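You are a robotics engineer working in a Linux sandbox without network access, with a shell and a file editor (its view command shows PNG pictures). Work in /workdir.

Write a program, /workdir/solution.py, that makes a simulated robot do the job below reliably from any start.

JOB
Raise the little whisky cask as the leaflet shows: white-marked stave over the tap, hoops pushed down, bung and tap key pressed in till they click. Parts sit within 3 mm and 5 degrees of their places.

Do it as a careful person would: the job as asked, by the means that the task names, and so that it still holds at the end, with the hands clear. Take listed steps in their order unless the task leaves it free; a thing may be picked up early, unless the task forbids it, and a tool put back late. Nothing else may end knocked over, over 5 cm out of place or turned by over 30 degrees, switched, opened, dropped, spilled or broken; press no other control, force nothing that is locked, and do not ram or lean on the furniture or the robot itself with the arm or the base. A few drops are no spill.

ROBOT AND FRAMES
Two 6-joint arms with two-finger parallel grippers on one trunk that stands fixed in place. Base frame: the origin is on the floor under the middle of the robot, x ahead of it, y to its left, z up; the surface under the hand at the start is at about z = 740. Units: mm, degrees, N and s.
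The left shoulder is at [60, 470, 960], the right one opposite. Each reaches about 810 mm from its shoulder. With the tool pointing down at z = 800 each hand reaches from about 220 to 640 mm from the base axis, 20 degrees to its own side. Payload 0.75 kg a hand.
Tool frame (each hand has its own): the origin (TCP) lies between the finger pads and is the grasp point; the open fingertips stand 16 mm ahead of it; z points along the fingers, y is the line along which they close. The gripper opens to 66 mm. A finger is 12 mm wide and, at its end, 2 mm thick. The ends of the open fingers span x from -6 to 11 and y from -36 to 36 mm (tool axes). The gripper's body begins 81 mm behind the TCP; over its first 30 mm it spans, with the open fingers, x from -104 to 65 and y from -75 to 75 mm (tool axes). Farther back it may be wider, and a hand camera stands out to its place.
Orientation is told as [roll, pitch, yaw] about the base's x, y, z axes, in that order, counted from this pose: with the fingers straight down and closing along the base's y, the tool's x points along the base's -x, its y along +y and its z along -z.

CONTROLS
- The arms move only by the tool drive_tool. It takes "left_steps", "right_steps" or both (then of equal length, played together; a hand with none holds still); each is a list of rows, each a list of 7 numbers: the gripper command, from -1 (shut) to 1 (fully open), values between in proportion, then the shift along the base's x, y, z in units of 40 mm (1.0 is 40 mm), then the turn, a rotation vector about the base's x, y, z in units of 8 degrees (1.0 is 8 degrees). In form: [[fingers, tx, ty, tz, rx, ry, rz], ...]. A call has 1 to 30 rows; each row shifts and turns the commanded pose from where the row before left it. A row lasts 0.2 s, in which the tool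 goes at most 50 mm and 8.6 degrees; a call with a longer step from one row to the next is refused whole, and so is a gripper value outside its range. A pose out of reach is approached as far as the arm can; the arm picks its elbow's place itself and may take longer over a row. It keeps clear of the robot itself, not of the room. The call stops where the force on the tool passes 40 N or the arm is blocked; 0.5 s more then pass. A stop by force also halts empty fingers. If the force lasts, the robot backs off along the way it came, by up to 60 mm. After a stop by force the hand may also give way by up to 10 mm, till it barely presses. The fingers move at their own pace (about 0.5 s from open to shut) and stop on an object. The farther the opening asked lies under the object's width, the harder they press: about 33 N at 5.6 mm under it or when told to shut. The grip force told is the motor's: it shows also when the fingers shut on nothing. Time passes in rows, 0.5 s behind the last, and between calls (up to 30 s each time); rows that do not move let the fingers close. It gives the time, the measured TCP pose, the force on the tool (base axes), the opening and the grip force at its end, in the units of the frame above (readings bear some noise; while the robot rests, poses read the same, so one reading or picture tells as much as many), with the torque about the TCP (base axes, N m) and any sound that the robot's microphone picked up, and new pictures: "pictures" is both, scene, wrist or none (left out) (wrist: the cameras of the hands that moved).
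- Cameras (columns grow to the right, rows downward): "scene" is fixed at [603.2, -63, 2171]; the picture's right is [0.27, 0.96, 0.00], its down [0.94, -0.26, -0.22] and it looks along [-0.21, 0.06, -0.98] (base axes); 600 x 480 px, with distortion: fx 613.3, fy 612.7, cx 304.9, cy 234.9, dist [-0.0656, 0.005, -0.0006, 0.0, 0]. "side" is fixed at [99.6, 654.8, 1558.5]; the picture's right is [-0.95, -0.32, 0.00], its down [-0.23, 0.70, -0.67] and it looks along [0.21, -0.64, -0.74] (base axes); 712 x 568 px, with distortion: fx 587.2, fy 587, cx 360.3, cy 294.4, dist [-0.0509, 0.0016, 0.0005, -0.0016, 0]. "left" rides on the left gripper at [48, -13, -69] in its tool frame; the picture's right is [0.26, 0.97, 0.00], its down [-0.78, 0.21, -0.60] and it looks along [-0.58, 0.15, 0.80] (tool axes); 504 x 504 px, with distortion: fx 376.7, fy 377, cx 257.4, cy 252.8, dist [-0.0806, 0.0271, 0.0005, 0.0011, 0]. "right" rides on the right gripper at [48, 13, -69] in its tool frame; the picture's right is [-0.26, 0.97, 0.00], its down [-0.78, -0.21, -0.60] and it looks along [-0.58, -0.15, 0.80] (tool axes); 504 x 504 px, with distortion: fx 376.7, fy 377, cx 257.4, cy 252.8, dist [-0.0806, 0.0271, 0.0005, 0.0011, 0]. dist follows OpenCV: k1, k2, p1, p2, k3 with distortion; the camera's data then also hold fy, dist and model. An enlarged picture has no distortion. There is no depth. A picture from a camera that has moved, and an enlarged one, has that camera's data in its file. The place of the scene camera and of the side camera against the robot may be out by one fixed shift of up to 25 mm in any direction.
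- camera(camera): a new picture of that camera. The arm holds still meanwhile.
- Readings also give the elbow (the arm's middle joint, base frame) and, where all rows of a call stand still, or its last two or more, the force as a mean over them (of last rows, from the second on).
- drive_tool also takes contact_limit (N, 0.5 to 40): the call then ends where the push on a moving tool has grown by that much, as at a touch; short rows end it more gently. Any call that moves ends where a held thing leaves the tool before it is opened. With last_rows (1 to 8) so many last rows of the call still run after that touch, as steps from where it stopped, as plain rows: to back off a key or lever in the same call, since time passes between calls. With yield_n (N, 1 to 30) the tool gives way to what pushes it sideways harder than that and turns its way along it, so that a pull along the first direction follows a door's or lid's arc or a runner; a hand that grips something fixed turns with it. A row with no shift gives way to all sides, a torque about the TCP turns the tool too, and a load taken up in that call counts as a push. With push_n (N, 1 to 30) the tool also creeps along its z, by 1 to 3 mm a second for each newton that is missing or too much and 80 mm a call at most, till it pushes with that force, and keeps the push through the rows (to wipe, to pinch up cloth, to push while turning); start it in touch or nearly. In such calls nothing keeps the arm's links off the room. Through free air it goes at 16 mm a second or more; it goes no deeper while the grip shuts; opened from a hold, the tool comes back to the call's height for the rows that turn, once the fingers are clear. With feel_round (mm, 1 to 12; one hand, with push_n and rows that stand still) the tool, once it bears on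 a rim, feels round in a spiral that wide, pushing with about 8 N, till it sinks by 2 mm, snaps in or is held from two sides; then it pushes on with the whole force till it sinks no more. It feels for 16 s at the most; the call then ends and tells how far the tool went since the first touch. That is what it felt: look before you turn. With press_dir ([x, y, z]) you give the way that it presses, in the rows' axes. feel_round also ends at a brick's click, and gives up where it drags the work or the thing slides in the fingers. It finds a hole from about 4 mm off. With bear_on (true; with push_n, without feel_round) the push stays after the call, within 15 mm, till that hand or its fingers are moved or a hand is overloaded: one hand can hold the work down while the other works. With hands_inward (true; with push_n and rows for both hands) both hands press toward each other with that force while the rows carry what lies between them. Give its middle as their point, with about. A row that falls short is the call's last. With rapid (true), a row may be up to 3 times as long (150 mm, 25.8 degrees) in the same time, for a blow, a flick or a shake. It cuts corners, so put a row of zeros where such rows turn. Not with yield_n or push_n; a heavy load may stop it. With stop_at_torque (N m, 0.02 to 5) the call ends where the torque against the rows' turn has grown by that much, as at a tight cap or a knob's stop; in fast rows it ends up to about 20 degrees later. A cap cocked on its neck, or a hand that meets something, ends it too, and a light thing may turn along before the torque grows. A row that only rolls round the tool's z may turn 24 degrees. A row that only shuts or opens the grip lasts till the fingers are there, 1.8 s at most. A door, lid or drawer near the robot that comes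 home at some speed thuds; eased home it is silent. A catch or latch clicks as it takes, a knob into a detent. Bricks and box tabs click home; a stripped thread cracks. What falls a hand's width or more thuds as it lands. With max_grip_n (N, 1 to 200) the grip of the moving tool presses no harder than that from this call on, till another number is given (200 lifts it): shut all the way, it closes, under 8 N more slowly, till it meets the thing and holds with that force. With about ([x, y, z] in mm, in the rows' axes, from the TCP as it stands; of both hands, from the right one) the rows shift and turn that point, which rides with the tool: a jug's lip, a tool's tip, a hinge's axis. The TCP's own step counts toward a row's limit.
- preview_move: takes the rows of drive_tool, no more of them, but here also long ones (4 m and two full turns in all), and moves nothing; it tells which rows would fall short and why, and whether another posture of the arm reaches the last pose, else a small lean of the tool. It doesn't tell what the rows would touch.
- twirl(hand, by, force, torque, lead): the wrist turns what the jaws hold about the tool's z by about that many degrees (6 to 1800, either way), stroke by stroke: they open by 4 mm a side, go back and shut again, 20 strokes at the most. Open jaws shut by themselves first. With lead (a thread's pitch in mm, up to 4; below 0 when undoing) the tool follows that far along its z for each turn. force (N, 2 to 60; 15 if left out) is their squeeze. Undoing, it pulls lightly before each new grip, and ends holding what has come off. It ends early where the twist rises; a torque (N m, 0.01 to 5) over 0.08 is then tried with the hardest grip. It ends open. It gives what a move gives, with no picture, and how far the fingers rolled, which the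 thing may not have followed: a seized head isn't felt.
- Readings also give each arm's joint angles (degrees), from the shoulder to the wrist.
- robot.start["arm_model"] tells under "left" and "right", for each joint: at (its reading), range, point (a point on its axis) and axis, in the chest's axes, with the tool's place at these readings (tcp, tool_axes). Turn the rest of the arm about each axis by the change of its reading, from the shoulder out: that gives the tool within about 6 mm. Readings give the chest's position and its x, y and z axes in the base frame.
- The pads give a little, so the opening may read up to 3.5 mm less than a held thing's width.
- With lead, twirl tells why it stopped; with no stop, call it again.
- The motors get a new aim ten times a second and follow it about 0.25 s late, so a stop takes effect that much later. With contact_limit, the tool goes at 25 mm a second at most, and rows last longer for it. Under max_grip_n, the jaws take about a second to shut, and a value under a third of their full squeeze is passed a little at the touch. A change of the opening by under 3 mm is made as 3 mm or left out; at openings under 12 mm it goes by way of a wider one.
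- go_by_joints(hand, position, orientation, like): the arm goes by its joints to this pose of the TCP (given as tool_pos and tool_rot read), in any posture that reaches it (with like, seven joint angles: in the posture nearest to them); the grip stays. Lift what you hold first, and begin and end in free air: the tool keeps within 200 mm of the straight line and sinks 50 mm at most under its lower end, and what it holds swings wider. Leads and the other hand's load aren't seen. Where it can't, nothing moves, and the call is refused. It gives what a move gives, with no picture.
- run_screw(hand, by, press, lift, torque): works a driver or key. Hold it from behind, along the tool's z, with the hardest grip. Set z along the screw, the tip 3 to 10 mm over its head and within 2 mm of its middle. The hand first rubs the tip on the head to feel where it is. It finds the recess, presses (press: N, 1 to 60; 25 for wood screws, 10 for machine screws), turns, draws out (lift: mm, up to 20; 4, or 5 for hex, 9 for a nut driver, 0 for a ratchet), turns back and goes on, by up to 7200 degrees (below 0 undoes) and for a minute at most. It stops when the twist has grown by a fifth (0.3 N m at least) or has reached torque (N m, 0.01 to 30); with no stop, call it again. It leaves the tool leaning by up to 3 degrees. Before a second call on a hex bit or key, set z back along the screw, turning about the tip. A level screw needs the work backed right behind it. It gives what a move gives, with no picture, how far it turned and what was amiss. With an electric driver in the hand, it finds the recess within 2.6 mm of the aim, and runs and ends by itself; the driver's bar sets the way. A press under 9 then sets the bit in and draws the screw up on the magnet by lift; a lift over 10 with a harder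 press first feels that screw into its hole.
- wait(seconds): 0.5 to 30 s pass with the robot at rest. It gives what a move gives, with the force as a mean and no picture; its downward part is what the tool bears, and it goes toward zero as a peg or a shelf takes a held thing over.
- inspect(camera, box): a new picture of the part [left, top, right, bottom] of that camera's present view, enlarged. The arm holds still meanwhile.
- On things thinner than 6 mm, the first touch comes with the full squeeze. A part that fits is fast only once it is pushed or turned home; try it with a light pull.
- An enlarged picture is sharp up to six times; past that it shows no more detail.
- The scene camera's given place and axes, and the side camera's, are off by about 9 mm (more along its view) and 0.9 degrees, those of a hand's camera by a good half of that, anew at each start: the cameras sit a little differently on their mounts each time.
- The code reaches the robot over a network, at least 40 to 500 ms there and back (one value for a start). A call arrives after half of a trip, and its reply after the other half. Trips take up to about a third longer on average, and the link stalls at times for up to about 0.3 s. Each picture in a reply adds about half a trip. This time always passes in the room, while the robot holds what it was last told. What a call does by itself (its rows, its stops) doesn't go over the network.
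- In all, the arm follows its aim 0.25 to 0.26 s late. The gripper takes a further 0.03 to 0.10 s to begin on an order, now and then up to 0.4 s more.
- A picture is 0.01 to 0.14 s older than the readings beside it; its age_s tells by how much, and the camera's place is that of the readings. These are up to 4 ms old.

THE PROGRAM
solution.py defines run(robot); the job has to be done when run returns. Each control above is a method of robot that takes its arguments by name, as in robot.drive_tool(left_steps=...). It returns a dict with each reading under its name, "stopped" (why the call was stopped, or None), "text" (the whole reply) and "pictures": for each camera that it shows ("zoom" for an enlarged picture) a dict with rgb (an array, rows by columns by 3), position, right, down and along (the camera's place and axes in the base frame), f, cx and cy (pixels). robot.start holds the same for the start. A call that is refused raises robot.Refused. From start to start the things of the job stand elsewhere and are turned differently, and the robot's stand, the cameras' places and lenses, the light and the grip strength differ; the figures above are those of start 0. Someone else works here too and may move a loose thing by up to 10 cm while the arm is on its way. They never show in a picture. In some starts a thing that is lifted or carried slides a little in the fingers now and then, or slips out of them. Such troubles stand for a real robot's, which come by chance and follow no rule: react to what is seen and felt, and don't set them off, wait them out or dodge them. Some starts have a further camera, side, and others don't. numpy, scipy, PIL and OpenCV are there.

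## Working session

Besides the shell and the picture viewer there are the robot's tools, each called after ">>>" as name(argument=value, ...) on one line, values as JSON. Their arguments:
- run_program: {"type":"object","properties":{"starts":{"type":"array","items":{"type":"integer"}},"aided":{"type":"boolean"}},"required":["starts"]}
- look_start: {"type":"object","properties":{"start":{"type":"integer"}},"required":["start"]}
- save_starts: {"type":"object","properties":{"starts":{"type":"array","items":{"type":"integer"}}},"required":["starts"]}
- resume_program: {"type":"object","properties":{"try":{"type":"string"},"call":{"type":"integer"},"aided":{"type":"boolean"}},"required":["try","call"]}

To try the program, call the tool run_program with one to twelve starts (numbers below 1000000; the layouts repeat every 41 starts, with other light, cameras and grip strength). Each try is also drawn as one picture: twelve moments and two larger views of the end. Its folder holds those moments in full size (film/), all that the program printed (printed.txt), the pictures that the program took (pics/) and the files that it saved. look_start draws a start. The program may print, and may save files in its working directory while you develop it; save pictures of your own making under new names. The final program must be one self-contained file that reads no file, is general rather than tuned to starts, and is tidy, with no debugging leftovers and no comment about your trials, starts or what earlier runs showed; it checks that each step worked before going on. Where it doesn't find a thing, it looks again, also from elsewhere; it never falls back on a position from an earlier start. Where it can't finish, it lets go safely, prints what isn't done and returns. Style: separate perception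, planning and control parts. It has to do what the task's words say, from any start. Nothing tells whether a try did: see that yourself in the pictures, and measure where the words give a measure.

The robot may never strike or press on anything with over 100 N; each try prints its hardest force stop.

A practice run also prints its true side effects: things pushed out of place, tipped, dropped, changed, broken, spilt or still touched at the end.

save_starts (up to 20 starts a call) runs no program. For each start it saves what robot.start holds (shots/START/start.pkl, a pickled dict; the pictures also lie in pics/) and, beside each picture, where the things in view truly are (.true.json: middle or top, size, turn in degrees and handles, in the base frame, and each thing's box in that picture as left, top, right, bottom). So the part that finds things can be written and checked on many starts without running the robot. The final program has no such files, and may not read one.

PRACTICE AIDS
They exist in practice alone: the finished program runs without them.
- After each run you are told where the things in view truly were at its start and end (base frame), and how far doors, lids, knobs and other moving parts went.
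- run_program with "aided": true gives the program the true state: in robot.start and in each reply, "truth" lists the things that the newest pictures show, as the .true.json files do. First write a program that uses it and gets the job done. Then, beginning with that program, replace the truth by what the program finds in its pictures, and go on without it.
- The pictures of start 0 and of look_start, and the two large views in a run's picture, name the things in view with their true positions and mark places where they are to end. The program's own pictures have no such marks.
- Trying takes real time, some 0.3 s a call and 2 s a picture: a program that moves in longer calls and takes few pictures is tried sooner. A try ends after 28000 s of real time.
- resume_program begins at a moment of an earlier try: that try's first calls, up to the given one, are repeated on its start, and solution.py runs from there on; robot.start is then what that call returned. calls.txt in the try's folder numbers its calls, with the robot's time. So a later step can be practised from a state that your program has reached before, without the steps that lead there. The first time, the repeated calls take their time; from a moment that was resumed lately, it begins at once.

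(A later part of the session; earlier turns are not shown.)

```bash
cd /workdir; ls runs/015_start14 | head -30; grep -v "look\|travel\|   line\|settle" runs/015_start14/log.txt | awk '$1>=445' | cut -c1-190 | head -150
```

```text
calls.txt
ck_344_54_1061_280_-471_1151.pkl
ck_411_123_974_237_132_947.pkl
ck_458_179_1031_437_-4_1008.pkl
ck_471_183_1030_464_-16_1008.pkl
ck_483_195_934_423_-23_913.pkl
ck_489_181_1031_417_31_1046.pkl
ck_497_151_989_279_-470_1152.pkl
ck_639_57_939_338_-194_824.pkl
film
film.png
hang.txt
log.pkl
log.txt
pics
printed.txt
solution.py
 445  900.8 CHECKPOINT before fitting the large hoop
 445  900.8 TAKE left large hoop grip 13 slant 11 [-89.7, -166.1, 0.2] yaw 150 tilt 0
 449  916.2  at_rest large hoop 1 sup 0.95 n 96 c 0.68 [-89.8, -165.7, 0.3] yaw 150 tilt 0 TRUE-seen [0.8, 0.6, -0.3] tilt 0
 458  929.4   shut 1.1
 463  941.6  in_fingers 2 sup 0.88 n 194 c 1.00 [0.2, -0.9, -1.4, -0.4, -1.5, 0.3] TRUE-seen [-0.3, 1.2, -0.2] tilt 2
 470  951.4  lowered True [-0.9, 0.3, -1.5, -0.1, 0.1, 0.2]
 477  963.5  at_rest large hoop 2 sup 0.86 n 113 c 1.00 home[1.6, 1.1, 27.5, 2.0, -0.5, -0.0] TRUE-seen [-0.3, 0.3, -0.5] tilt 3
 477  963.5 STROKE left az -121 slant 15
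 482  981.8  PRESS [3.6, 6.0, -28.0] at [-35.3, -54.6, 136.2] 36.8
 483  983.3    pressing [405.5, 40.4, 882.5] F [-0.4, -2.5, 3.6] w 0.0
 484  984.9    pressing [404.3, 40.6, 872.9] F [0.1, -2.0, 7.0] w 0.0
 485  986.5    pressing [405.6, 39.6, 870.1] F [0.4, -4.1, 19.1] w 0.0
 486  988.0    pressing [405.7, 39.5, 869.7] F [-3.2, 0.7, 20.6] w 0.0
 487  989.4    pressing [405.3, 39.4, 870.2] F [-0.2, 1.4, 1.5] w 0.0
 487  989.4  pressed to [-40.2, -53.4, 116.7] click False
 494 1011.5  at_rest large hoop 2 sup 0.92 n 136 c 1.00 home[-0.0, -0.1, 19.4, -8.4, 5.2, 0.0] TRUE-seen [-0.2, 0.6, -0.3] tilt 10
 494 1011.5 STROKE left az 61 slant 15
 499 1028.7  PRESS [-3.4, -6.1, -28.0] at [32.6, 56.6, 137.4] 36.5
 500 1030.3    pressing [482.4, 154.7, 889.2] F [0.6, 0.8, 3.1] w 0.0
 501 1031.8    pressing [482.6, 156.9, 878.7] F [-0.9, 2.2, 4.4] w 0.0
 502 1033.5    pressing [482.6, 157.5, 870.4] F [1.9, 2.0, 12.3] w 0.0
 503 1035.0    pressing [483.9, 157.2, 867.9] F [-0.3, 4.8, 20.8] w 0.0
 504 1036.6    pressing [484.6, 157.1, 867.1] F [2.1, 3.4, 25.1] w 0.0
 505 1038.2    pressing [484.8, 157.0, 866.9] F [0.3, 3.3, 21.6] w 0.0
 506 1039.6    pressing [484.0, 157.5, 867.6] F [-3.7, 2.3, -1.0] w 0.0
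 506 1039.6  pressed to [31.9, 60.9, 109.6] click False
 514 1061.1  at_rest large hoop 2 sup 0.90 n 136 c 1.00 home[0.1, -0.0, 10.2, 7.3, -2.2, -0.0] TRUE-seen [-0.4, 1.1, -0.1] tilt 8
 514 1061.1 STROKE left az -120 slant 15
 519 1078.1  PRESS [3.5, 6.1, -28.0] at [-34.0, -56.7, 126.0] 25.4
 520 1079.6    pressing [407.8, 38.0, 874.1] F [-0.3, -1.7, 5.2] w 0.0
 521 1081.2    pressing [405.8, 38.0, 864.3] F [-0.6, -2.9, 7.9] w 0.0
 522 1082.7    pressing [406.7, 37.4, 862.1] F [0.0, -3.2, 20.1] w 0.0
 523 1084.3    pressing [406.8, 37.4, 862.0] F [-3.1, -2.5, 25.8] w 0.0
 524 1085.6    pressing [406.3, 37.5, 862.3] F [-0.3, 0.8, 4.0] w 0.0
 524 1085.6  pressed to [-39.3, -55.1, 108.7] click False
 530 1101.9  at_rest large hoop 2 sup 0.95 n 127 c 1.00 home[-0.1, 0.1, 4.9, -3.9, 1.6, 0.0] TRUE-seen [0.3, 1.4, 0.1] tilt 4
 530 1101.9 STROKE left az 60 slant 15
 534 1112.9  PRESS [-3.5, -6.1, -28.0] at [33.2, 58.1, 117.7] 16.4
 535 1114.5    pressing [485.4, 154.8, 875.2] F [0.2, 0.4, 8.0] w 0.0
 536 1116.0    pressing [483.3, 156.9, 867.6] F [0.3, 2.1, 7.3] w 0.0
 537 1117.6    pressing [484.2, 157.4, 863.7] F [-2.2, 2.9, 15.6] w 0.0
 538 1119.1    pressing [484.7, 157.4, 862.9] F [0.1, 3.4, 19.7] w 0.0
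 539 1120.5    pressing [483.6, 157.9, 863.7] F [-4.2, 1.7, -0.2] w 0.0
 539 1120.5  pressed to [31.4, 61.3, 105.5] click False
 545 1129.2  at_rest large hoop 2 sup 0.97 n 110 c 1.00 home[-0.1, -0.1, 1.3, 3.7, -0.4, 0.0] TRUE-seen [-0.2, 0.4, -0.3] tilt 4
 546 1132.0 CHECKPOINT before fitting the medium hoop
 546 1132.0 TAKE right medium hoop grip 19 slant 40 [128.2, -201.0, 0.4] yaw -90 tilt 0
 548 1137.1  at_rest medium hoop 1 sup 0.97 n 75 c 1.00 [128.4, -202.0, 0.5] yaw -90 tilt 0 TRUE-seen [0.6, 0.9, -0.5] tilt 0
 555 1147.8   shut 1.4
 560 1158.2  in_fingers 2 sup 0.78 n 212 c 1.00 [-0.4, 2.2, 1.3, 0.2, 1.2, -1.1] TRUE-seen [0.4, 0.9, -0.7] tilt 1
 566 1167.1  lowered True [0.0, 0.8, 2.0, 0.0, -0.1, 0.1]
 573 1178.6  at_rest medium hoop 2 sup 0.93 n 136 c 1.00 home[-0.7, 0.5, 14.4, 0.0, -0.4, 0.0] TRUE-seen [0.2, 1.1, -0.1] tilt 0
 573 1178.6 STROKE left az 31 slant 15
 578 1194.0  PRESS [-6.0, -3.6, -28.0] at [54.8, 31.2, 164.8] 21.5
 579 1195.6    pressing [508.0, 134.0, 919.6] F [1.8, -0.5, 8.2] w 0.0
 580 1197.1    pressing [505.8, 139.1, 909.5] F [1.7, 1.4, 7.0] w 0.0
 581 1198.7    pressing [507.8, 136.6, 907.7] F [2.9, 0.9, 16.8] w 0.0
 582 1200.2    pressing [508.2, 136.5, 906.7] F [5.7, -0.6, 22.9] w 0.0
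 583 1201.8    pressing [508.1, 136.5, 906.6] F [0.2, 2.6, 20.4] w 0.0
 584 1203.2    pressing [508.2, 136.3, 907.0] F [-2.4, 0.8, 3.5] w 0.0
 584 1203.2  pressed to [54.5, 34.1, 150.6] click False
 590 1214.1  at_rest medium hoop 2 sup 0.92 n 127 c 1.00 home[-0.2, -0.2, 8.7, -6.2, 0.5, 0.0] TRUE-seen [-0.3, 1.4, -0.3] tilt 6
 590 1214.1 STROKE left az -150 slant 15
 596 1235.9  PRESS [6.1, 3.5, -28.0] at [-54.4, -31.4, 163.8] 21.9
 597 1237.4    pressing [394.0, 66.1, 914.7] F [1.2, -3.0, 7.8] w 0.0
 598 1239.0    pressing [393.2, 66.6, 909.1] F [-0.9, -2.2, 8.8] w 0.0
 599 1240.5    pressing [392.5, 66.4, 904.4] F [-1.0, -2.1, 13.6] w 0.0
 600 1242.1    pressing [392.4, 65.6, 902.1] F [-3.4, -1.7, 19.8] w 0.0
 601 1243.6    pressing [392.7, 65.4, 901.5] F [-5.1, 3.2, 20.1] w 0.0
 602 1245.0    pressing [392.6, 64.9, 901.7] F [1.7, -2.2, 3.3] w 0.0
 602 1245.0  pressed to [-56.4, -32.2, 146.8] click False
 608 1259.9  at_rest medium hoop 2 sup 0.93 n 107 c 1.00 home[-0.0, 0.1, 2.1, 3.2, -2.8, -0.0] TRUE-seen [0.5, 0.9, 0.3] tilt 4
 608 1259.9 STROKE left az 31 slant 15
 612 1272.2  PRESS [-6.0, -3.6, -28.0] at [55.4, 32.0, 155.2] 13.0
 613 1273.7    pressing [507.9, 136.5, 908.4] F [3.4, 0.0, 9.3] w 0.0
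 614 1275.3    pressing [507.3, 138.0, 904.0] F [1.5, 1.9, 11.4] w 0.0
 615 1276.8    pressing [507.6, 138.1, 901.6] F [3.1, 0.7, 16.8] w 0.0
 616 1278.4    pressing [508.0, 137.9, 901.0] F [2.7, 0.9, 21.6] w 0.0
 617 1279.7    pressing [507.9, 137.8, 901.3] F [3.0, -0.9, 4.3] w 0.0
 617 1279.7  pressed to [54.1, 35.5, 144.9] click False
 623 1294.2  at_rest medium hoop 2 sup 0.92 n 100 c 1.00 home[0.0, 0.0, -2.0, -2.5, -1.2, 0.0] TRUE-seen [-0.1, 0.6, 0.3] tilt 3
 623 1294.2 STROKE left az -150 slant 15
 628 1312.3  PRESS [6.1, 3.5, -28.0] at [-56.0, -31.2, 149.3] 7.2
 629 1313.8    pressing [387.5, 63.1, 901.5] F [1.4, -4.2, 10.1] w 0.0
 630 1315.4    pressing [387.4, 63.2, 901.0] F [-2.3, -1.9, 11.4] w 0.0
 631 1316.9    pressing [387.1, 62.7, 898.3] F [-3.1, -1.3, 15.4] w 0.0
 632 1318.5    pressing [387.1, 62.5, 897.5] F [1.2, -4.7, 22.4] w 0.0
 633 1320.0    pressing [387.1, 62.5, 897.2] F [-3.0, 0.5, 18.6] w 0.0
 634 1321.4    pressing [386.8, 62.4, 897.5] F [0.0, 0.3, 2.3] w 0.0
 634 1321.4  pressed to [-57.0, -31.7, 144.1] click False
 640 1335.3  at_rest medium hoop 2 sup 0.93 n 94 c 1.00 home[0.1, 0.1, -2.8, 1.5, -2.0, -0.0] TRUE-seen [0.2, 0.8, 0.1] tilt 2
 641 1337.7 CHECKPOINT before fitting the small hoop
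 641 1337.7 TAKE left small hoop grip 9 slant 11 [-111.1, 294.2, -0.0] yaw 180 tilt 0
 643 1343.8  at_rest small hoop 1 sup 0.91 n 119 c 0.91 [-111.0, 293.9, 0.3] yaw -180 tilt 0 TRUE-seen [0.0, 1.0, -0.3] tilt 0
 652 1357.0   shut 0.6
 657 1370.0  in_fingers 2 sup 0.79 n 199 c 1.00 [-0.3, -1.3, -1.0, -0.2, -0.6, 0.8] TRUE-seen [0.5, 0.5, 0.6] tilt 1
 663 1378.7  lowered True [-0.9, -0.3, -0.1, 0.1, 0.0, -0.0]
 670 1392.0  at_rest small hoop 2 sup 0.83 n 311 c 1.00 home[0.1, 1.3, 25.4, 0.1, 0.5, 0.0] TRUE-seen [0.3, 1.1, 0.1] tilt 1
 670 1392.0 TAKE left small hoop grip 12 slant 12 home[0.6, -1.2, 25.4, 0.2, -0.5, 0.0]
 673 1401.2  at_rest small hoop 1 sup 0.86 n 76 c 1.00 home[0.7, -1.0, 24.8, -0.1, -1.5, 0.0] TRUE-seen [0.1, 1.2, 0.7] tilt 1
 680 1412.3   shut 1.0
 686 1429.2  in_fingers 2 sup 0.86 n 200 c 1.00 [-0.1, 0.1, -1.3, 0.3, -1.2, -0.1] TRUE-seen [0.1, 0.9, -0.8] tilt 1
 694 1440.5  lowered True [-0.7, 0.2, -1.3, -0.0, 0.1, 0.3]
 702 1460.2  at_rest small hoop 2 sup 0.85 n 311 c 1.00 home[0.6, 0.0, 25.6, 0.5, 2.5, 0.0] TRUE-seen [-0.4, 1.2, -0.1] tilt 2
 702 1460.2 TAKE left small hoop grip 12 slant 14 home[-0.3, -0.6, 25.6, 1.9, -1.6, 0.0]
 704 1467.4  at_rest small hoop 1 sup 0.88 n 73 c 1.00 home[-0.0, -0.6, 25.2, 1.4, -2.7, -0.0] TRUE-seen [-0.4, 1.4, 0.3] tilt 2
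 711 1478.6   shut 0.9
 717 1497.7  in_fingers 2 sup 0.82 n 191 c 1.00 [0.1, -0.6, -1.2, 0.5, -0.5, 0.3] TRUE-seen [-0.3, 0.4, -0.7] tilt 1
 722 1505.7  lowered True [-0.8, -0.1, -1.2, -0.4, -0.5, 0.1]
 730 1527.0  at_rest small hoop 2 sup 0.89 n 297 c 1.00 home[0.3, 0.5, 23.9, 0.2, 1.2, -0.0] TRUE-seen [-0.3, 0.9, -0.4] tilt 1
 730 1527.0 STROKE left az -121 slant 15
 734 1538.4  PRESS [3.6, 6.0, -28.0] at [-28.7, -48.2, 213.5] 31.4
 735 1540.0    pressing [416.1, 56.3, 959.6] F [2.0, -4.0, 6.1] w 0.0
 736 1541.5    pressing [416.3, 56.4, 956.9] F [0.6, -2.8, 16.8] w 0.0
 737 1543.1    pressing [416.3, 56.6, 956.8] F [-3.4, 0.3, 18.1] w 0.0
 738 1544.6    pressing [416.2, 56.8, 956.7] F [-4.3, 0.6, 19.4] w 0.0
 739 1546.0    pressing [416.0, 56.9, 957.0] F [4.7, -5.5, 3.6] w 0.0
 739 1546.0  pressed to [-31.7, -44.5, 202.4] click False
 745 1560.7  at_rest small hoop 2 sup 0.80 n 297 c 1.00 home[0.4, 0.5, 19.6, -6.4, 2.5, 0.0] TRUE-seen [0.4, 1.3, -0.0] tilt 7
 745 1560.7 STROKE left az 31 slant 15
 749 1572.3  PRESS [-6.0, -3.6, -28.0] at [48.2, 29.3, 215.4] 33.1
 750 1573.8    pressing [497.8, 133.8, 962.2] F [4.0, -1.7, 3.9] w 0.0
 751 1575.4    pressing [497.7, 134.4, 958.5] F [3.3, -0.9, 15.5] w 0.0
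 752 1576.9    pressing [497.7, 134.5, 958.3] F [4.4, -0.8, 21.0] w 0.0
 753 1578.5    pressing [497.7, 134.6, 958.3] F [1.8, 1.6, 21.6] w 0.0
 754 1579.8    pressing [496.8, 135.0, 958.7] F [6.5, -4.9, 4.0] w 0.0
 754 1579.8  pressed to [44.6, 32.8, 202.5] click False
 760 1593.1  at_rest small hoop 2 sup 0.92 n 266 c 1.00 home[0.4, 0.8, 15.8, 2.6, 0.9, 0.0] TRUE-seen [-0.3, 0.9, -0.3] tilt 3
 760 1593.1 STROKE left az -151 slant 15
 764 1606.1  PRESS [6.1, 3.4, -28.0] at [-48.6, -25.6, 205.4] 25.0
 765 1607.7    pressing [399.8, 71.9, 956.8] F [3.4, -7.3, 11.3] w 0.0
 766 1609.2    pressing [399.7, 72.2, 956.6] F [-0.4, -3.1, 13.9] w 0.0
 767 1610.8    pressing [399.7, 72.3, 956.5] F [1.8, -5.8, 18.6] w 0.0
 768 1612.3    pressing [399.7, 72.2, 956.5] F [-0.7, -1.7, 19.8] w 0.0
 769 1613.7    pressing [399.3, 72.4, 956.8] F [4.8, -7.4, 5.5] w 0.0
 769 1613.7  pressed to [-49.4, -24.9, 201.9] click False
 775 1625.5  at_rest small hoop 2 sup 0.95 n 227 c 1.00 home[0.2, 0.3, 13.4, 0.1, 1.8, 0.0] TRUE-seen [0.5, 0.8, 0.1] tilt 2
 775 1625.5 STROKE left az 31 slant 15
 779 1636.7  PRESS [-6.0, -3.6, -28.0] at [47.4, 31.4, 202.9] 20.8
 780 1638.2    pressing [499.3, 134.3, 958.9] F [9.7, -5.1, 12.3] w 0.0
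 781 1639.8    pressing [499.2, 134.5, 958.9] F [7.9, -3.5, 15.8] w 0.0
 782 1641.3    pressing [499.2, 134.7, 958.8] F [6.2, -1.9, 18.7] w 0.0
 783 1642.9    pressing [499.3, 135.2, 959.0] F [5.7, -3.0, 20.2] w 0.0
 784 1644.2    pressing [499.0, 135.4, 959.1] F [7.0, -4.1, 4.4] w 0.0
 784 1644.2  pressed to [46.8, 32.9, 202.9] click False
 790 1657.1  at_rest small hoop 2 sup 0.91 n 204 c 1.00 home[0.4, -0.0, 13.2, -0.3, 1.2, 0.0] TRUE-seen [0.4, 0.5, 0.3] tilt 2
 791 1659.1 CHECKPOINT before pressing in the lid
 791 1659.1 TAKE left lid grip 8 slant 10 [-97.6, 143.8, 0.1] yaw 15 tilt 0
 793 1664.5  at_rest lid 1 sup 0.91 n 108 c 0.83 [-97.7, 144.0, 0.2] yaw 15 tilt 0 TRUE-seen [0.7, 0.9, -0.2] tilt 0
 800 1674.8   shut 30.6
```

```bash
cd /workdir; grep -n "MISHAP\|TAKE\|lowered" runs/015_start7/log.txt | cut -c1-150 | head -40; cat tmp/y3.py
```

```text
100:  96  211.3 TAKE left stave0>0 grip 19 slant 20 [11.0, 135.9, 5.0] yaw 0 tilt 0
120: 117  264.4  lowered True [0.3, -3.0, 0.7, -0.3, -0.3, -0.5]
124: 121  269.6 TAKE left stave10>5 grip 17 slant 25 [11.0, 320.9, 5.0] yaw 0 tilt 0
145: 143  326.9  lowered True [1.3, -1.6, 0.1, 0.2, -0.3, 0.1]
149: 147  332.0 TAKE right stave10>5 grip 11 slant 40 home[-61.5, 59.8, 5.2, 0.0, 7.8, -90.8]
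171: 174  397.7  lowered True [0.4, 1.2, 0.5, 0.3, 0.1, -0.2]
175: 178  403.0 TAKE left stave4>4 grip 14 slant 30 [11.0, 209.9, 5.0] yaw 0 tilt 0
196: 201  458.5  lowered True [1.6, -2.5, 0.1, -0.1, -0.2, -0.3]
200: 205  463.6 TAKE right stave4>4 grip 12 slant 35 home[-52.2, 28.7, 2.6, 0.1, 5.2, -60.4]
222: 226  517.4  lowered True [-0.7, 0.1, 0.3, 0.1, 0.1, 0.0]
227: 230  522.7 TAKE left stave2>3 grip 170 slant 50 [11.0, 172.9, 5.0] yaw 0 tilt 0
248: 252  576.5  lowered True [1.5, -2.1, 0.4, 0.0, -0.0, -0.4]
253: 256  581.8 TAKE left stave6>6 grip 97 slant 35 [11.0, 246.9, 5.0] yaw 0 tilt 0
272: 276  628.6  lowered False [0.2, -2.5, 5.2, -0.2, 1.3, -0.5]
286: 290  650.7  lowered True [1.3, -2.1, 0.5, 0.1, 0.0, -0.1]
291: 294  655.7 TAKE left stave6>6 grip 43 slant 40 home[-3.6, -0.1, 0.1, 0.0, -0.0, -0.6]
311: 319  695.5  lowered False [0.1, -3.9, 6.8, -0.4, 1.6, 0.2]
325: 335  718.8  lowered True [0.1, -1.9, 0.3, -0.0, 0.4, 0.1]
335: 344  739.1 TAKE left stave8>10 grip 40 slant 35 [11.0, 283.9, 5.0] yaw 0 tilt 0
355: 372  802.5  lowered False [-0.6, 0.8, 4.5, 0.6, 0.5, -0.3]
369: 387  825.4  lowered True [-0.2, 0.9, 3.5, 0.5, 0.3, -0.3]
373: 391  830.6 TAKE left stave5>2 grip 14 slant 30 [75.0, 209.9, 5.0] yaw 0 tilt 0
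394: 419  895.4  lowered True [2.3, -2.1, 0.4, 0.0, -0.1, -0.2]
405: 429  924.2 TAKE left stave3>1 grip 18 slant 20 [75.0, 172.9, 5.0] yaw 0 tilt 0
424: 457  985.2  lowered False [2.5, -2.2, 5.3, 0.7, -2.0, 0.0]
436: 472 1007.5  lowered False [2.5, -0.7, 27.0, 0.5, -1.7, -0.4]
450: 488 1030.0  lowered False [1.5, -2.5, 5.5, -0.4, -0.1, -0.5]
462: 501 1048.3  lowered False [3.4, -2.2, 26.0, 0.7, -1.6, 0.1]
474: 514 1066.1  lowered False [1.6, 1.8, 26.5, 0.7, -1.9, -0.2]
487: 525 1083.0  lowered False [2.8, -2.8, 4.6, 0.5, -1.8, 0.0]
490: 527 1086.5 MISHAP the stave does not go down
495: 532 1102.6  lowered False [11.7, -7.4, 17.1, -1.0, -2.0, -0.8]
569: 608 1278.7 MISHAP the stave was not found
exec(open('/workdir/tmp/y1.py').read().split("if __name__")[0])
np.set_printoptions(precision=1)
for run,h in (('015_start7','left'),('015_start14','left'),('015_start0','left'),('015_start14','right')):
    R=history(run)[h]; way=np.zeros(6); D=[]
    for r in R:
        dq=r['q']-r['q0']; way=np.where(np.abs(dq)>.1,np.sign(dq),way); f=(FRICTION+FRICTION_PER_SAG*np.abs(r['sag']))*way*np.array([.65,1.05,.8,.6,.6,.6])
        ch=r['arm'].chain; D.append(ch.tool(r['C'][-1]).step_to(ch.tool(r['q']-r['sag']+f)))
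    D=np.array(D); print(run,h,len(D))
    if run[-1]=='7':
        for k in range(0,len(D),25): print(R[k]['n'],np.median(D[k:k+25],0),end='; ')
        print()
    for lag in (1,2,4,8,16,64): print('  lag',lag,(1.48*np.median(np.abs(D[lag:]-D[:-lag]),0)).round(2).tolist())
    Z=np.array([R[k]['arm'].chain.tool(R[k]['q0']).step_to(R[k]['arm'].chain.tool(R[k]['q'])) for k in range(1,len(R)) if np.abs(R[k]['C']-R[k-1]['C'][-1]).max()<1e-3 and R[k]['w']>60])
    print('  rest',len(Z),(1.48*np.median(np.abs(Z),0)).round(2).tolist())
```

```bash
cd /workdir; sed -n 405,490p runs/015_start7/log.txt | cut -c1-170; cat tmp/y1.py; cat tmp/x1.py
```

```text
 429  924.2 TAKE left stave3>1 grip 18 slant 20 [75.0, 172.9, 5.0] yaw 0 tilt 0
 430  929.5    travel left 1 err [2.0, -2.2, 1.6] q [-39, 30, 75, 16, 57, -41]
 431  929.5   look left True miss 0.4 doubt 0.2
 431  929.5  at_rest stave3>1 1 sup 0.95 n 43 c 1.00 [75.0, 172.9, 5.0] yaw -0 tilt 0 TRUE-seen [0.0, 0.1, 0.0] tilt 0
 433  935.0    line left err [2.5, -1.1, 0.8] F [-0.2, -1.5, 1.7] w 20.2
 437  940.4    settle err [-0.5, 0.5, -1.5, 0.3, 0.2, 0.0]
 438  942.2   shut 7.8
 439  944.5    line left err [0.9, -2.7, 0.2] F [0.7, -0.7, -3.6] w 7.8
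 440  951.2    travel left 4 err [1.9, -2.1, -0.4] q [-57, 41, 48, -2, 69, 7]
 441  951.2   look left True miss 0.4 doubt 0.2
 443  965.2    travel right 5 err [0.9, -0.7, 0.9] q [85, 19, 100, -65, 74, 26]
 445  967.0   look right True miss 0.4 doubt 0.4
 445  967.0  in_fingers 2 sup 0.89 n 70 c 1.00 [1.0, 0.7, 0.3, 0.3, -1.4, -0.5] TRUE-seen [-0.1, 0.9, -0.2] tilt 3
 446  969.4    line left err [1.9, -1.9, 0.8] F [-5.2, 7.8, -1.6] w 7.8
 450  974.8    settle err [0.4, 0.1, -0.1, 0.1, 0.0, -0.0]
 451  976.4    line left err [1.8, -0.5, 10.8] F [-2.0, 2.2, -2.5] w 7.8
 455  981.7    settle err [-0.2, -0.3, -2.3, 0.2, 0.0, -0.0]
 456  983.2    line left err [-1.9, -0.8, -0.6] F [-1.8, 1.7, -2.2] w 7.8
 457  985.2    line left err [0.3, -2.4, 6.7] F [3.5, -5.0, 1.1] w 7.8
 457  985.2  lowered False [2.5, -2.2, 5.3, 0.7, -2.0, 0.0]
 458  986.7    line left err [1.4, -0.9, 4.8] F [-1.6, 2.5, -3.3] w 7.8
 459  988.3    line left err [1.3, -1.3, 2.5] F [6.3, -8.4, 2.3] w 7.8
 460  988.3   look left True miss 0.4 doubt 0.2
 461  991.8    travel right 1 err [0.6, -0.8, 0.5] q [87, 17, 113, -78, 66, 73]
 462  991.8   look right True miss 0.2 doubt 0.4
 462  991.8  in_fingers 2 sup 0.88 n 66 c 1.00 [-0.9, -1.1, 0.3, -0.3, 0.3, -0.2] TRUE-seen [1.0, 0.6, -1.1] tilt 3
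 463  994.2    line left err [1.1, -1.3, 3.1] F [0.4, -1.8, -0.4] w 7.8
 466  998.2    settle err [-0.3, -0.1, -3.1, 0.4, 0.3, -0.1]
 467 1000.4    line left err [0.1, -0.6, 4.5] F [-2.5, 2.9, -1.3] w 7.8
 471 1005.9    settle err [-1.7, -1.8, 0.8, -0.2, 0.3, -0.4]
 472 1007.5    line left err [-0.7, -1.6, 7.3] F [0.7, -2.7, -0.6] w 7.8
 472 1007.5  lowered False [2.5, -0.7, 27.0, 0.5, -1.7, -0.4]
 473 1009.0    line left err [2.4, -1.5, 8.5] F [4.0, -5.4, 1.3] w 7.8
 474 1010.5    line left err [0.1, -0.6, -1.8] F [-0.8, 0.5, -2.9] w 7.8
 475 1010.5   look left True miss 0.2 doubt 0.2
 476 1013.0    travel right 1 err [0.7, -0.4, 0.0] q [88, 18, 113, -78, 66, 74]
 477 1013.0   look right True miss 0.4 doubt 0.4
 477 1013.0  in_fingers 2 sup 0.91 n 66 c 1.00 [0.6, 0.2, -0.4, 0.1, -0.2, -0.2] TRUE-seen [0.8, 0.7, -0.7] tilt 3
 478 1015.4    line left err [1.7, -0.1, 0.8] F [-0.9, 2.1, -3.0] w 7.8
 480 1018.1    settle err [0.7, -1.0, 1.0, -0.0, -0.1, 0.1]
 481 1019.7    line left err [1.2, -0.2, 4.6] F [-1.0, 0.4, -0.2] w 7.8
 485 1025.0    settle err [-0.3, 0.5, 0.1, 0.1, -0.0, -0.1]
 486 1026.6    line left err [-2.9, -2.1, -0.1] F [-1.7, 0.8, 0.4] w 7.8
 487 1028.5    line left err [-0.8, -3.4, 3.5] F [4.3, -8.4, 1.0] w 7.8
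 488 1030.0    line left err [-0.5, -2.6, 6.9] F [1.8, -4.3, 1.4] w 7.8
 488 1030.0  lowered False [1.5, -2.5, 5.5, -0.4, -0.1, -0.5]
 489 1032.0    line left err [1.5, -2.0, 3.8] F [-1.1, 2.6, -2.6] w 7.8
 490 1033.5    line left err [1.7, -2.3, 0.2] F [5.1, -8.4, 1.3] w 7.8
 491 1033.5   look left True miss 0.2 doubt 0.2
 492 1036.1    travel right 1 err [0.6, -1.0, -1.8] q [87, 18, 114, -78, 65, 74]
 493 1036.1   look right True miss 0.4 doubt 0.4
 493 1036.1  in_fingers 2 sup 0.89 n 66 c 1.00 [-0.8, -0.2, 0.3, -0.1, 0.3, -0.2] TRUE-seen [0.3, 0.5, -0.8] tilt 3
 494 1038.5    line left err [1.6, -1.2, 5.3] F [-2.6, 4.8, -2.4] w 7.8
 495 1039.8    settle err [1.0, -0.8, -2.5, 0.3, -0.1, -0.2]
 496 1041.4    line left err [2.0, 0.2, 1.8] F [-2.9, 5.3, -2.5] w 7.8
 500 1046.7    settle err [0.5, 0.4, -1.6, 0.2, 0.3, 0.2]
 501 1048.3    line left err [-0.7, -1.5, 6.3] F [0.7, -1.0, 0.6] w 7.8
 501 1048.3  lowered False [3.4, -2.2, 26.0, 0.7, -1.6, 0.1]
 502 1049.8    line left err [1.8, -2.2, 2.5] F [5.2, -7.4, 1.5] w 7.8
 503 1051.4    line left err [2.1, -2.9, 2.0] F [5.4, -7.7, 1.1] w 7.8
 504 1051.4   look left True miss 0.2 doubt 0.2
 505 1053.9    travel right 1 err [0.1, -0.6, -1.5] q [87, 17, 114, -78, 65, 73]
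 506 1053.9   look right True miss 0.7 doubt 0.4
 506 1053.9  in_fingers 2 sup 0.90 n 67 c 1.00 [0.1, 0.5, 0.1, 0.2, -0.1, 0.1] TRUE-seen [0.7, 1.3, -0.4] tilt 3
 507 1056.3    line left err [1.7, -2.9, -4.9] F [6.3, -9.1, 0.5] w 7.8
 508 1057.6    settle err [0.3, -0.9, -0.4, 0.2, 0.0, -0.2]
 509 1059.2    line left err [2.6, 0.0, 2.0] F [-1.8, 1.7, -2.0] w 7.8
 513 1064.6    settle err [1.8, 0.1, 0.9, -0.1, -0.2, 0.0]
 514 1066.1    line left err [-1.1, -1.1, 6.8] F [-3.1, 4.1, -3.3] w 7.8
 514 1066.1  lowered False [1.6, 1.8, 26.5, 0.7, -1.9, -0.2]
 515 1067.7    line left err [3.2, -2.4, 2.7] F [-5.4, 8.7, -2.7] w 7.8
 516 1069.3    line left err [1.7, -2.2, -2.5] F [7.2, -9.9, 1.2] w 7.8
 517 1069.3   look left True miss 0.2 doubt 0.2
 518 1071.8    travel right 1 err [0.5, -0.7, 0.1] q [87, 18, 114, -78, 66, 74]
 519 1071.8   look right True miss 0.4 doubt 0.4
 519 1071.8  in_fingers 2 sup 0.90 n 67 c 1.00 [0.1, -0.0, -0.1, -0.0, 0.1, 0.0] TRUE-seen [0.3, 1.4, -0.6] tilt 3
 520 1074.1    line left err [2.8, -1.7, -1.7] F [1.5, -1.3, -2.4] w 7.8
 521 1075.5    settle err [0.8, -0.4, -1.7, 0.4, 0.2, -0.1]
 522 1077.0    line left err [2.1, 0.6, 0.7] F [-2.1, 2.6, -3.5] w 7.8
 523 1078.4    settle err [0.5, -0.7, 0.6, 0.0, 0.2, -0.1]
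 524 1079.9    line left err [0.3, -0.7, 2.1] F [3.9, -4.3, -0.1] w 7.8
 525 1083.0    line left err [2.6, -1.6, 5.8] F [4.0, -7.1, 2.1] w 7.8
 525 1083.0  lowered False [2.8, -2.8, 4.6, 0.5, -1.8, 0.0]
 526 1084.7    line left err [3.0, -2.2, 10.3] F [-2.1, 3.9, -2.3] w 7.8
 527 1086.5    line left err [1.0, -1.3, -0.3] F [6.1, -8.8, 1.6] w 7.8
 527 1086.5 MISHAP the stave does not go down
exec(open('/workdir/tmp/dev.py').read())
def history(run):
    L=[(n,d) for k,n,d in load(run) if k=='call']; w=World(start_of(int(run.split('start')[1].split('_')[0]))); cmd={}; H={h:[] for h in HANDS}
    for n,d in L:
        a=d['args']
        if 'left_tool_pos' not in d['reply']: continue
        for arm in w.arms:
            h=arm.hand; q0=arm.q; arm.read(d['reply'])
            if d['name']=='go_by_joints' and a['hand']==h: cmd[h]=pose_from_reading(a['position'],a['orientation'])
            if h+'_steps' in a and h in cmd:
                C=[]
                for row in a[h+'_steps']: cmd[h]=cmd[h].moved(np.array(row[1:])*ROW_UNITS); C.append(arm.chain.solve(cmd[h]))
                H[h].append(dict(n=n,C=np.array(C),q0=q0,q=arm.q,sag=Servo(None,w,arm).sag(arm.q),F=d['reply'][h+'_ft_force'],M=d['reply'][h+'_moment'],arm=arm,w=arm.width))
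    return H
if __name__=='__main__':
    for run in ('015_start7','015_start0','015_start14'):
        H=history(run)
        for h in HANDS:
            R=H[h]; lead=np.array([r['C'][-1]-r['q']+r['sag'] for r in R]); dq=np.array([r['q']-r['q0'] for r in R]); sag=np.array([r['sag'] for r in R])
            mono=np.array([(np.abs(np.diff(r['C'],axis=0)).sum(0)-np.abs(r['C'][-1]-r['C'][0])<.01) for r in R])
            out=[]
            for j in range(6):
                m=(np.abs(dq[:,j])>.4)&mono[:,j]; f=(FRICTION[j]+FRICTION_PER_SAG*np.abs(sag[m,j]))*np.sign(dq[m,j]); A=np.c_[f,sag[m,j],np.ones(m.sum())]; W=np.ones(m.sum())
                for _ in range(5): x=np.linalg.solve(A.T*W@A+np.diag([0,.3,.01]),A.T*W@lead[m,j]); e=lead[m,j]-A@x; W=1/(1+(e/.2)**2)
                out.append(f'{x[0]:.2f} {x[1]:+.2f} {x[2]:+.2f} ({1.48*np.median(np.abs(e)):.2f}/{1.48*np.median(np.abs(lead[m,j]-f)):.2f})')
            print(run[4:],h[0],' | '.join(out))
        if run.endswith('7'):
            for r in H['left']:
                if 446<=r['n']<=457 or 466<=r['n']<=472: print(r['n'],'lead',r['C'][-1]-r['q']+r['sag'],'dq',r['q']-r['q0'],r['F'])
            print(FRICTION+FRICTION_PER_SAG*np.abs([r for r in H['left'] if r['n']==450][0]['sag']))
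exec(open('/workdir/tmp/dev.py').read())
def crop(sh,c,r,k=400):
    p=sh.project(np.array([c],float))[0]; h=r*377/length(sh.pose.t-c); M=np.array([[k/2/h,0,k/2-p[0]*k/2/h],[0,k/2/h,k/2-p[1]*k/2/h]])
    up=sh.project(np.array([c],float)+EZ)[0]-p; a=np.degrees(np.arctan2(up[0],-up[1])); R=np.vstack([cv2.getRotationMatrix2D((k/2,k/2),a,1),[0,0,1]])
    M=(R@np.vstack([M,[0,0,1]]))[:2]
    return cv2.warpAffine(canvas(sh),M,(k,k),flags=cv2.INTER_CUBIC),M
if __name__=='__main__' and len(sys.argv)>2:
    S={s.n:s for s in shots_of(sys.argv[1],min(map(int,sys.argv[3:]))-3,max(map(int,sys.argv[3:])))}; *c,r=map(float,sys.argv[2].split(','))
    montage([crop(S[max(m for m in S if m<=int(n))],c,r)[0] for n in sys.argv[3:]],min(3,len(sys.argv)-3))
```

```bash
cd /workdir; timeout 300 python3 tmp/y1.py
```

```text
start7 l 0.80 +0.00 -0.01 (0.16/0.15) | 1.21 -0.66 +0.15 (0.42/0.99) | 0.93 +0.42 +1.20 (1.07/2.06) | 0.65 -0.97 +0.04 (0.36/0.40) | 0.58 -0.27 -0.46 (0.55/0.75) | 0.91 +0.04 -0.19 (0.51/0.53)
start7 r 0.78 +0.00 -0.03 (0.14/0.14) | 1.05 +0.02 +0.08 (0.18/0.24) | 0.91 +0.08 -0.09 (0.28/0.31) | 0.83 -0.08 +0.07 (0.22/0.24) | 0.82 -0.24 -0.01 (0.25/0.23) | 0.97 -0.05 -0.17 (0.25/0.35)
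446 lead [-0.23  0.14  0.89  0.19 -0.25 -0.58] dq [ 0.03  1.92 -3.89 -0.01  3.09 -0.12] [-5.2, 7.8, -1.6]
447 lead [-0.26 -1.55  2.43  0.19 -1.4  -0.31] dq [-0.02  0.01 -0.2   0.01  1.13 -0.59] [3.2, -3.4, -0.1]
448 lead [-0.28 -1.76  2.4   0.12 -1.32 -0.22] dq [-0.01  0.04  0.49  0.11 -1.14  0.28] [6.5, -8.6, 1.5]
449 lead [-0.31 -1.66  1.38  0.1  -0.54 -0.62] dq [ 0.   -0.47  1.42 -0.04 -0.84  0.02] [6.1, -10.0, 2.4]
450 lead [-0.33 -1.86  1.16  0.05 -0.64 -0.59] dq [-0.01 -0.07 -0.72  0.01  0.67 -0.12] [-0.3, -0.1, -3.5]
451 lead [-0.06 -1.19  1.75 -0.06 -1.07 -0.18] dq [ 1.18 -0.11 -1.68 -0.5   1.    1.19] [-2.0, 2.2, -2.5]
452 lead [-0.11 -0.25  2.32  0.05 -1.13 -0.28] dq [-0.    0.67  0.58 -0.06 -0.52  0.03] [-1.3, 2.7, 0.0]
453 lead [-0.31 -1.87  2.52  0.36 -1.3  -0.48] dq [-0.2   0.03  0.18  0.06  0.07 -0.2 ] [6.3, -8.5, 1.9]
454 lead [-0.26 -2.13  2.66  0.44 -1.5  -0.42] dq [-0.01  0.02  0.13  0.01  0.02 -0.05] [6.4, -9.3, 1.1]
455 lead [-0.2  -2.06  2.18  0.3  -1.08 -0.39] dq [-0.01 -0.33  0.68  0.22 -0.63  0.02] [6.6, -9.4, 1.1]
456 lead [ 0.35 -1.3   1.24 -0.21 -0.69  0.19] dq [ 0.33 -0.12  0.13 -0.07 -0.04  0.41] [-1.8, 1.7, -2.2]
457 lead [ 0.25 -1.27  2.47 -0.14 -1.39  0.32] dq [-0.05  0.15  2.47 -0.2  -3.14  0.12] [3.5, -5.0, 1.1]
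466 lead [-0.32 -2.29  2.26 -0.15 -1.28 -0.  ] dq [-0.07 -0.04 -0.25 -0.13  0.28  0.22] [4.8, -6.8, -0.1]
467 lead [-0.01 -1.43  2.19  0.19 -1.35 -0.05] dq [ 1.17 -0.15 -1.04 -0.69  0.65  1.23] [-2.5, 2.9, -1.3]
468 lead [-0.1  -0.37  1.97  0.43 -1.08 -0.38] dq [ 0.02  0.45  0.64  0.28 -0.63 -0.06] [-3.4, 7.2, -1.9]
469 lead [-0.33 -2.26  2.3   0.16 -1.27 -0.28] dq [-0.15  0.13 -0.2   0.32  0.17 -0.17] [2.6, -1.7, -3.0]
470 lead [-0.26 -2.56  2.54 -0.27 -1.41 -0.16] dq [-0.05 -0.11 -0.05  0.02  0.06 -0.08] [3.7, -4.0, -1.1]
471 lead [-0.21 -2.54  2.68  0.28 -1.51 -0.2 ] dq [ 0.01 -0.34  0.07 -0.72 -0.02  0.4 ] [4.9, -6.8, -1.2]
472 lead [ 0.1  -1.6   2.66  0.51 -1.68 -0.16] dq [ 0.58 -0.08 -0.79 -0.09  0.53  0.57] [0.7, -2.7, -0.6]
[0.17 0.82 0.46 0.15 0.21 0.16]
start0 l 0.57 +0.00 +0.17 (0.19/0.28) | 1.08 +0.29 -0.30 (0.23/0.26) | 0.95 -0.34 +0.08 (0.36/0.37) | 0.73 -0.13 -0.03 (0.18/0.20) | 0.73 -0.02 +0.15 (0.30/0.35) | 0.58 -0.03 +0.22 (0.29/0.40)
start0 r 1.07 +0.00 +0.06 (0.10/0.12) | 1.15 +0.06 -0.16 (0.15/0.22) | 0.90 +0.34 +0.02 (0.28/0.31) | 0.82 -0.29 +0.04 (0.17/0.21) | 0.82 +0.03 -0.06 (0.29/0.29) | 0.83 -0.04 +0.10 (0.27/0.30)
start14 l 0.71 +0.00 -0.10 (0.17/0.22) | 1.11 +0.21 -0.12 (0.35/0.35) | 0.70 -0.31 -0.04 (0.61/0.58) | 0.71 +0.28 +0.09 (0.25/0.29) | 0.71 +0.51 +0.07 (0.46/0.44) | 0.77 +0.02 -0.02 (0.25/0.26)
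start14 r 0.55 +0.00 +0.06 (0.14/0.16) | 1.10 +0.14 -0.20 (0.19/0.21) | 0.68 +0.06 +0.52 (0.35/0.75) | 0.88 -0.81 -0.00 (0.31/0.37) | 0.69 -0.22 -0.20 (0.26/0.41) | 1.28 -0.02 +0.15 (0.46/0.51)
```

```bash
cd /workdir; timeout 300 python3 tmp/y3.py; grep -c . runs/015_start7/calls.txt; grep -v "drive_tool\|camera" runs/015_start7/calls.txt | head; grep "TEXT\|STOPPED" runs/015_start*/log.txt | cut -c1-250 | head -20
```

```text
015_start7 left 339
2 [ 0.2 -0.7  0.1  0.  -0.  -0.1]; 104 [-0.  -1.3 -0.1  0.1 -0.1 -0.1]; 139 [ 0.7 -1.4 -0.6  0.1  0.1 -0.1]; 198 [ 1.3 -2.1 -0.1  0.   0.2 -0.2]; 251 [ 1.7 -1.6  0.6  0.3 -0.  -0.2]; 284 [ 2.4 -1.8 -1.4  0.5 -0.1 -0.1]; 314 [ 2.  -1.4  0.7  0.2 -0.1 -0. ]; 349 [ 1.9 -2.2 -0.8  0.3  0.1 -0.2]; 382 [ 2.2 -2.7 -0.9  0.2  0.2 -0.2]; 414 [ 1.7 -1.5 -1.9  0.2  0.3 -0.2]; 451 [ 2.2 -1.6  0.3  0.1  0.  -0.1]; 482 [ 2.3 -2.4  2.2 -0.2  0.1 -0.1]; 513 [ 3.  -1.7 -0.3 -0.2  0.1 -0.1]; 562 [ 3.5 -1.8  0.1  0.1 -0.1  0. ]; 
  lag 1 [1.17, 1.09, 2.22, 0.34, 0.33, 0.21]
  lag 2 [1.38, 1.41, 3.8, 0.47, 0.41, 0.26]
  lag 4 [1.49, 1.57, 4.59, 0.52, 0.47, 0.25]
  lag 8 [1.57, 1.63, 4.47, 0.53, 0.52, 0.24]
  lag 16 [1.65, 1.57, 4.78, 0.59, 0.51, 0.25]
  lag 64 [1.8, 1.9, 5.05, 0.62, 0.58, 0.28]
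  rest 9 [0.38, 0.67, 1.34, 0.18, 0.11, 0.17]
015_start14 left 676
  lag 1 [0.98, 1.13, 2.04, 0.35, 0.37, 0.22]
  lag 2 [1.3, 1.38, 3.28, 0.51, 0.55, 0.27]
  lag 4 [1.65, 1.64, 3.79, 0.6, 0.68, 0.3]
  lag 8 [1.58, 1.77, 4.47, 0.67, 0.68, 0.33]
  lag 16 [1.59, 1.74, 3.49, 0.62, 0.62, 0.32]
  lag 64 [1.71, 1.87, 3.77, 0.71, 0.75, 0.35]
  rest 40 [0.35, 0.32, 0.5, 0.1, 0.13, 0.08]
015_start0 left 498
  lag 1 [1.01, 0.88, 1.38, 0.25, 0.23, 0.21]
  lag 2 [1.5, 1.17, 2.21, 0.38, 0.38, 0.28]
  lag 4 [1.59, 1.39, 2.69, 0.45, 0.42, 0.26]
  lag 8 [1.71, 1.52, 3.0, 0.49, 0.45, 0.27]
  lag 16 [1.54, 1.44, 2.7, 0.43, 0.47, 0.3]
  lag 64 [1.65, 1.58, 2.91, 0.5, 0.44, 0.31]
  rest 39 [0.09, 0.04, 0.18, 0.04, 0.03, 0.02]
015_start14 right 108
  lag 1 [1.22, 1.02, 1.64, 0.25, 0.33, 0.19]
  lag 2 [1.21, 1.32, 1.93, 0.34, 0.35, 0.2]
  lag 4 [1.28, 1.49, 1.63, 0.36, 0.34, 0.24]
  lag 8 [0.97, 1.41, 2.35, 0.44, 0.38, 0.22]
  lag 16 [1.33, 1.62, 2.99, 0.4, 0.4, 0.2]
  lag 64 [1.45, 1.56, 3.04, 0.35, 0.41, 0.31]
  rest 2 [1.48, 0.68, 1.43, 0.37, 0.44, 0.08]
610
1 1.2 s go_by_joints
4 10.0 s go_by_joints
20 51.0 s wait
96 211.3 s wait
runs/015_start0/log.txt: 494  857.9 TEXT heard: thud
runs/015_start14/log.txt: 866 1814.3 TEXT heard: snap
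```

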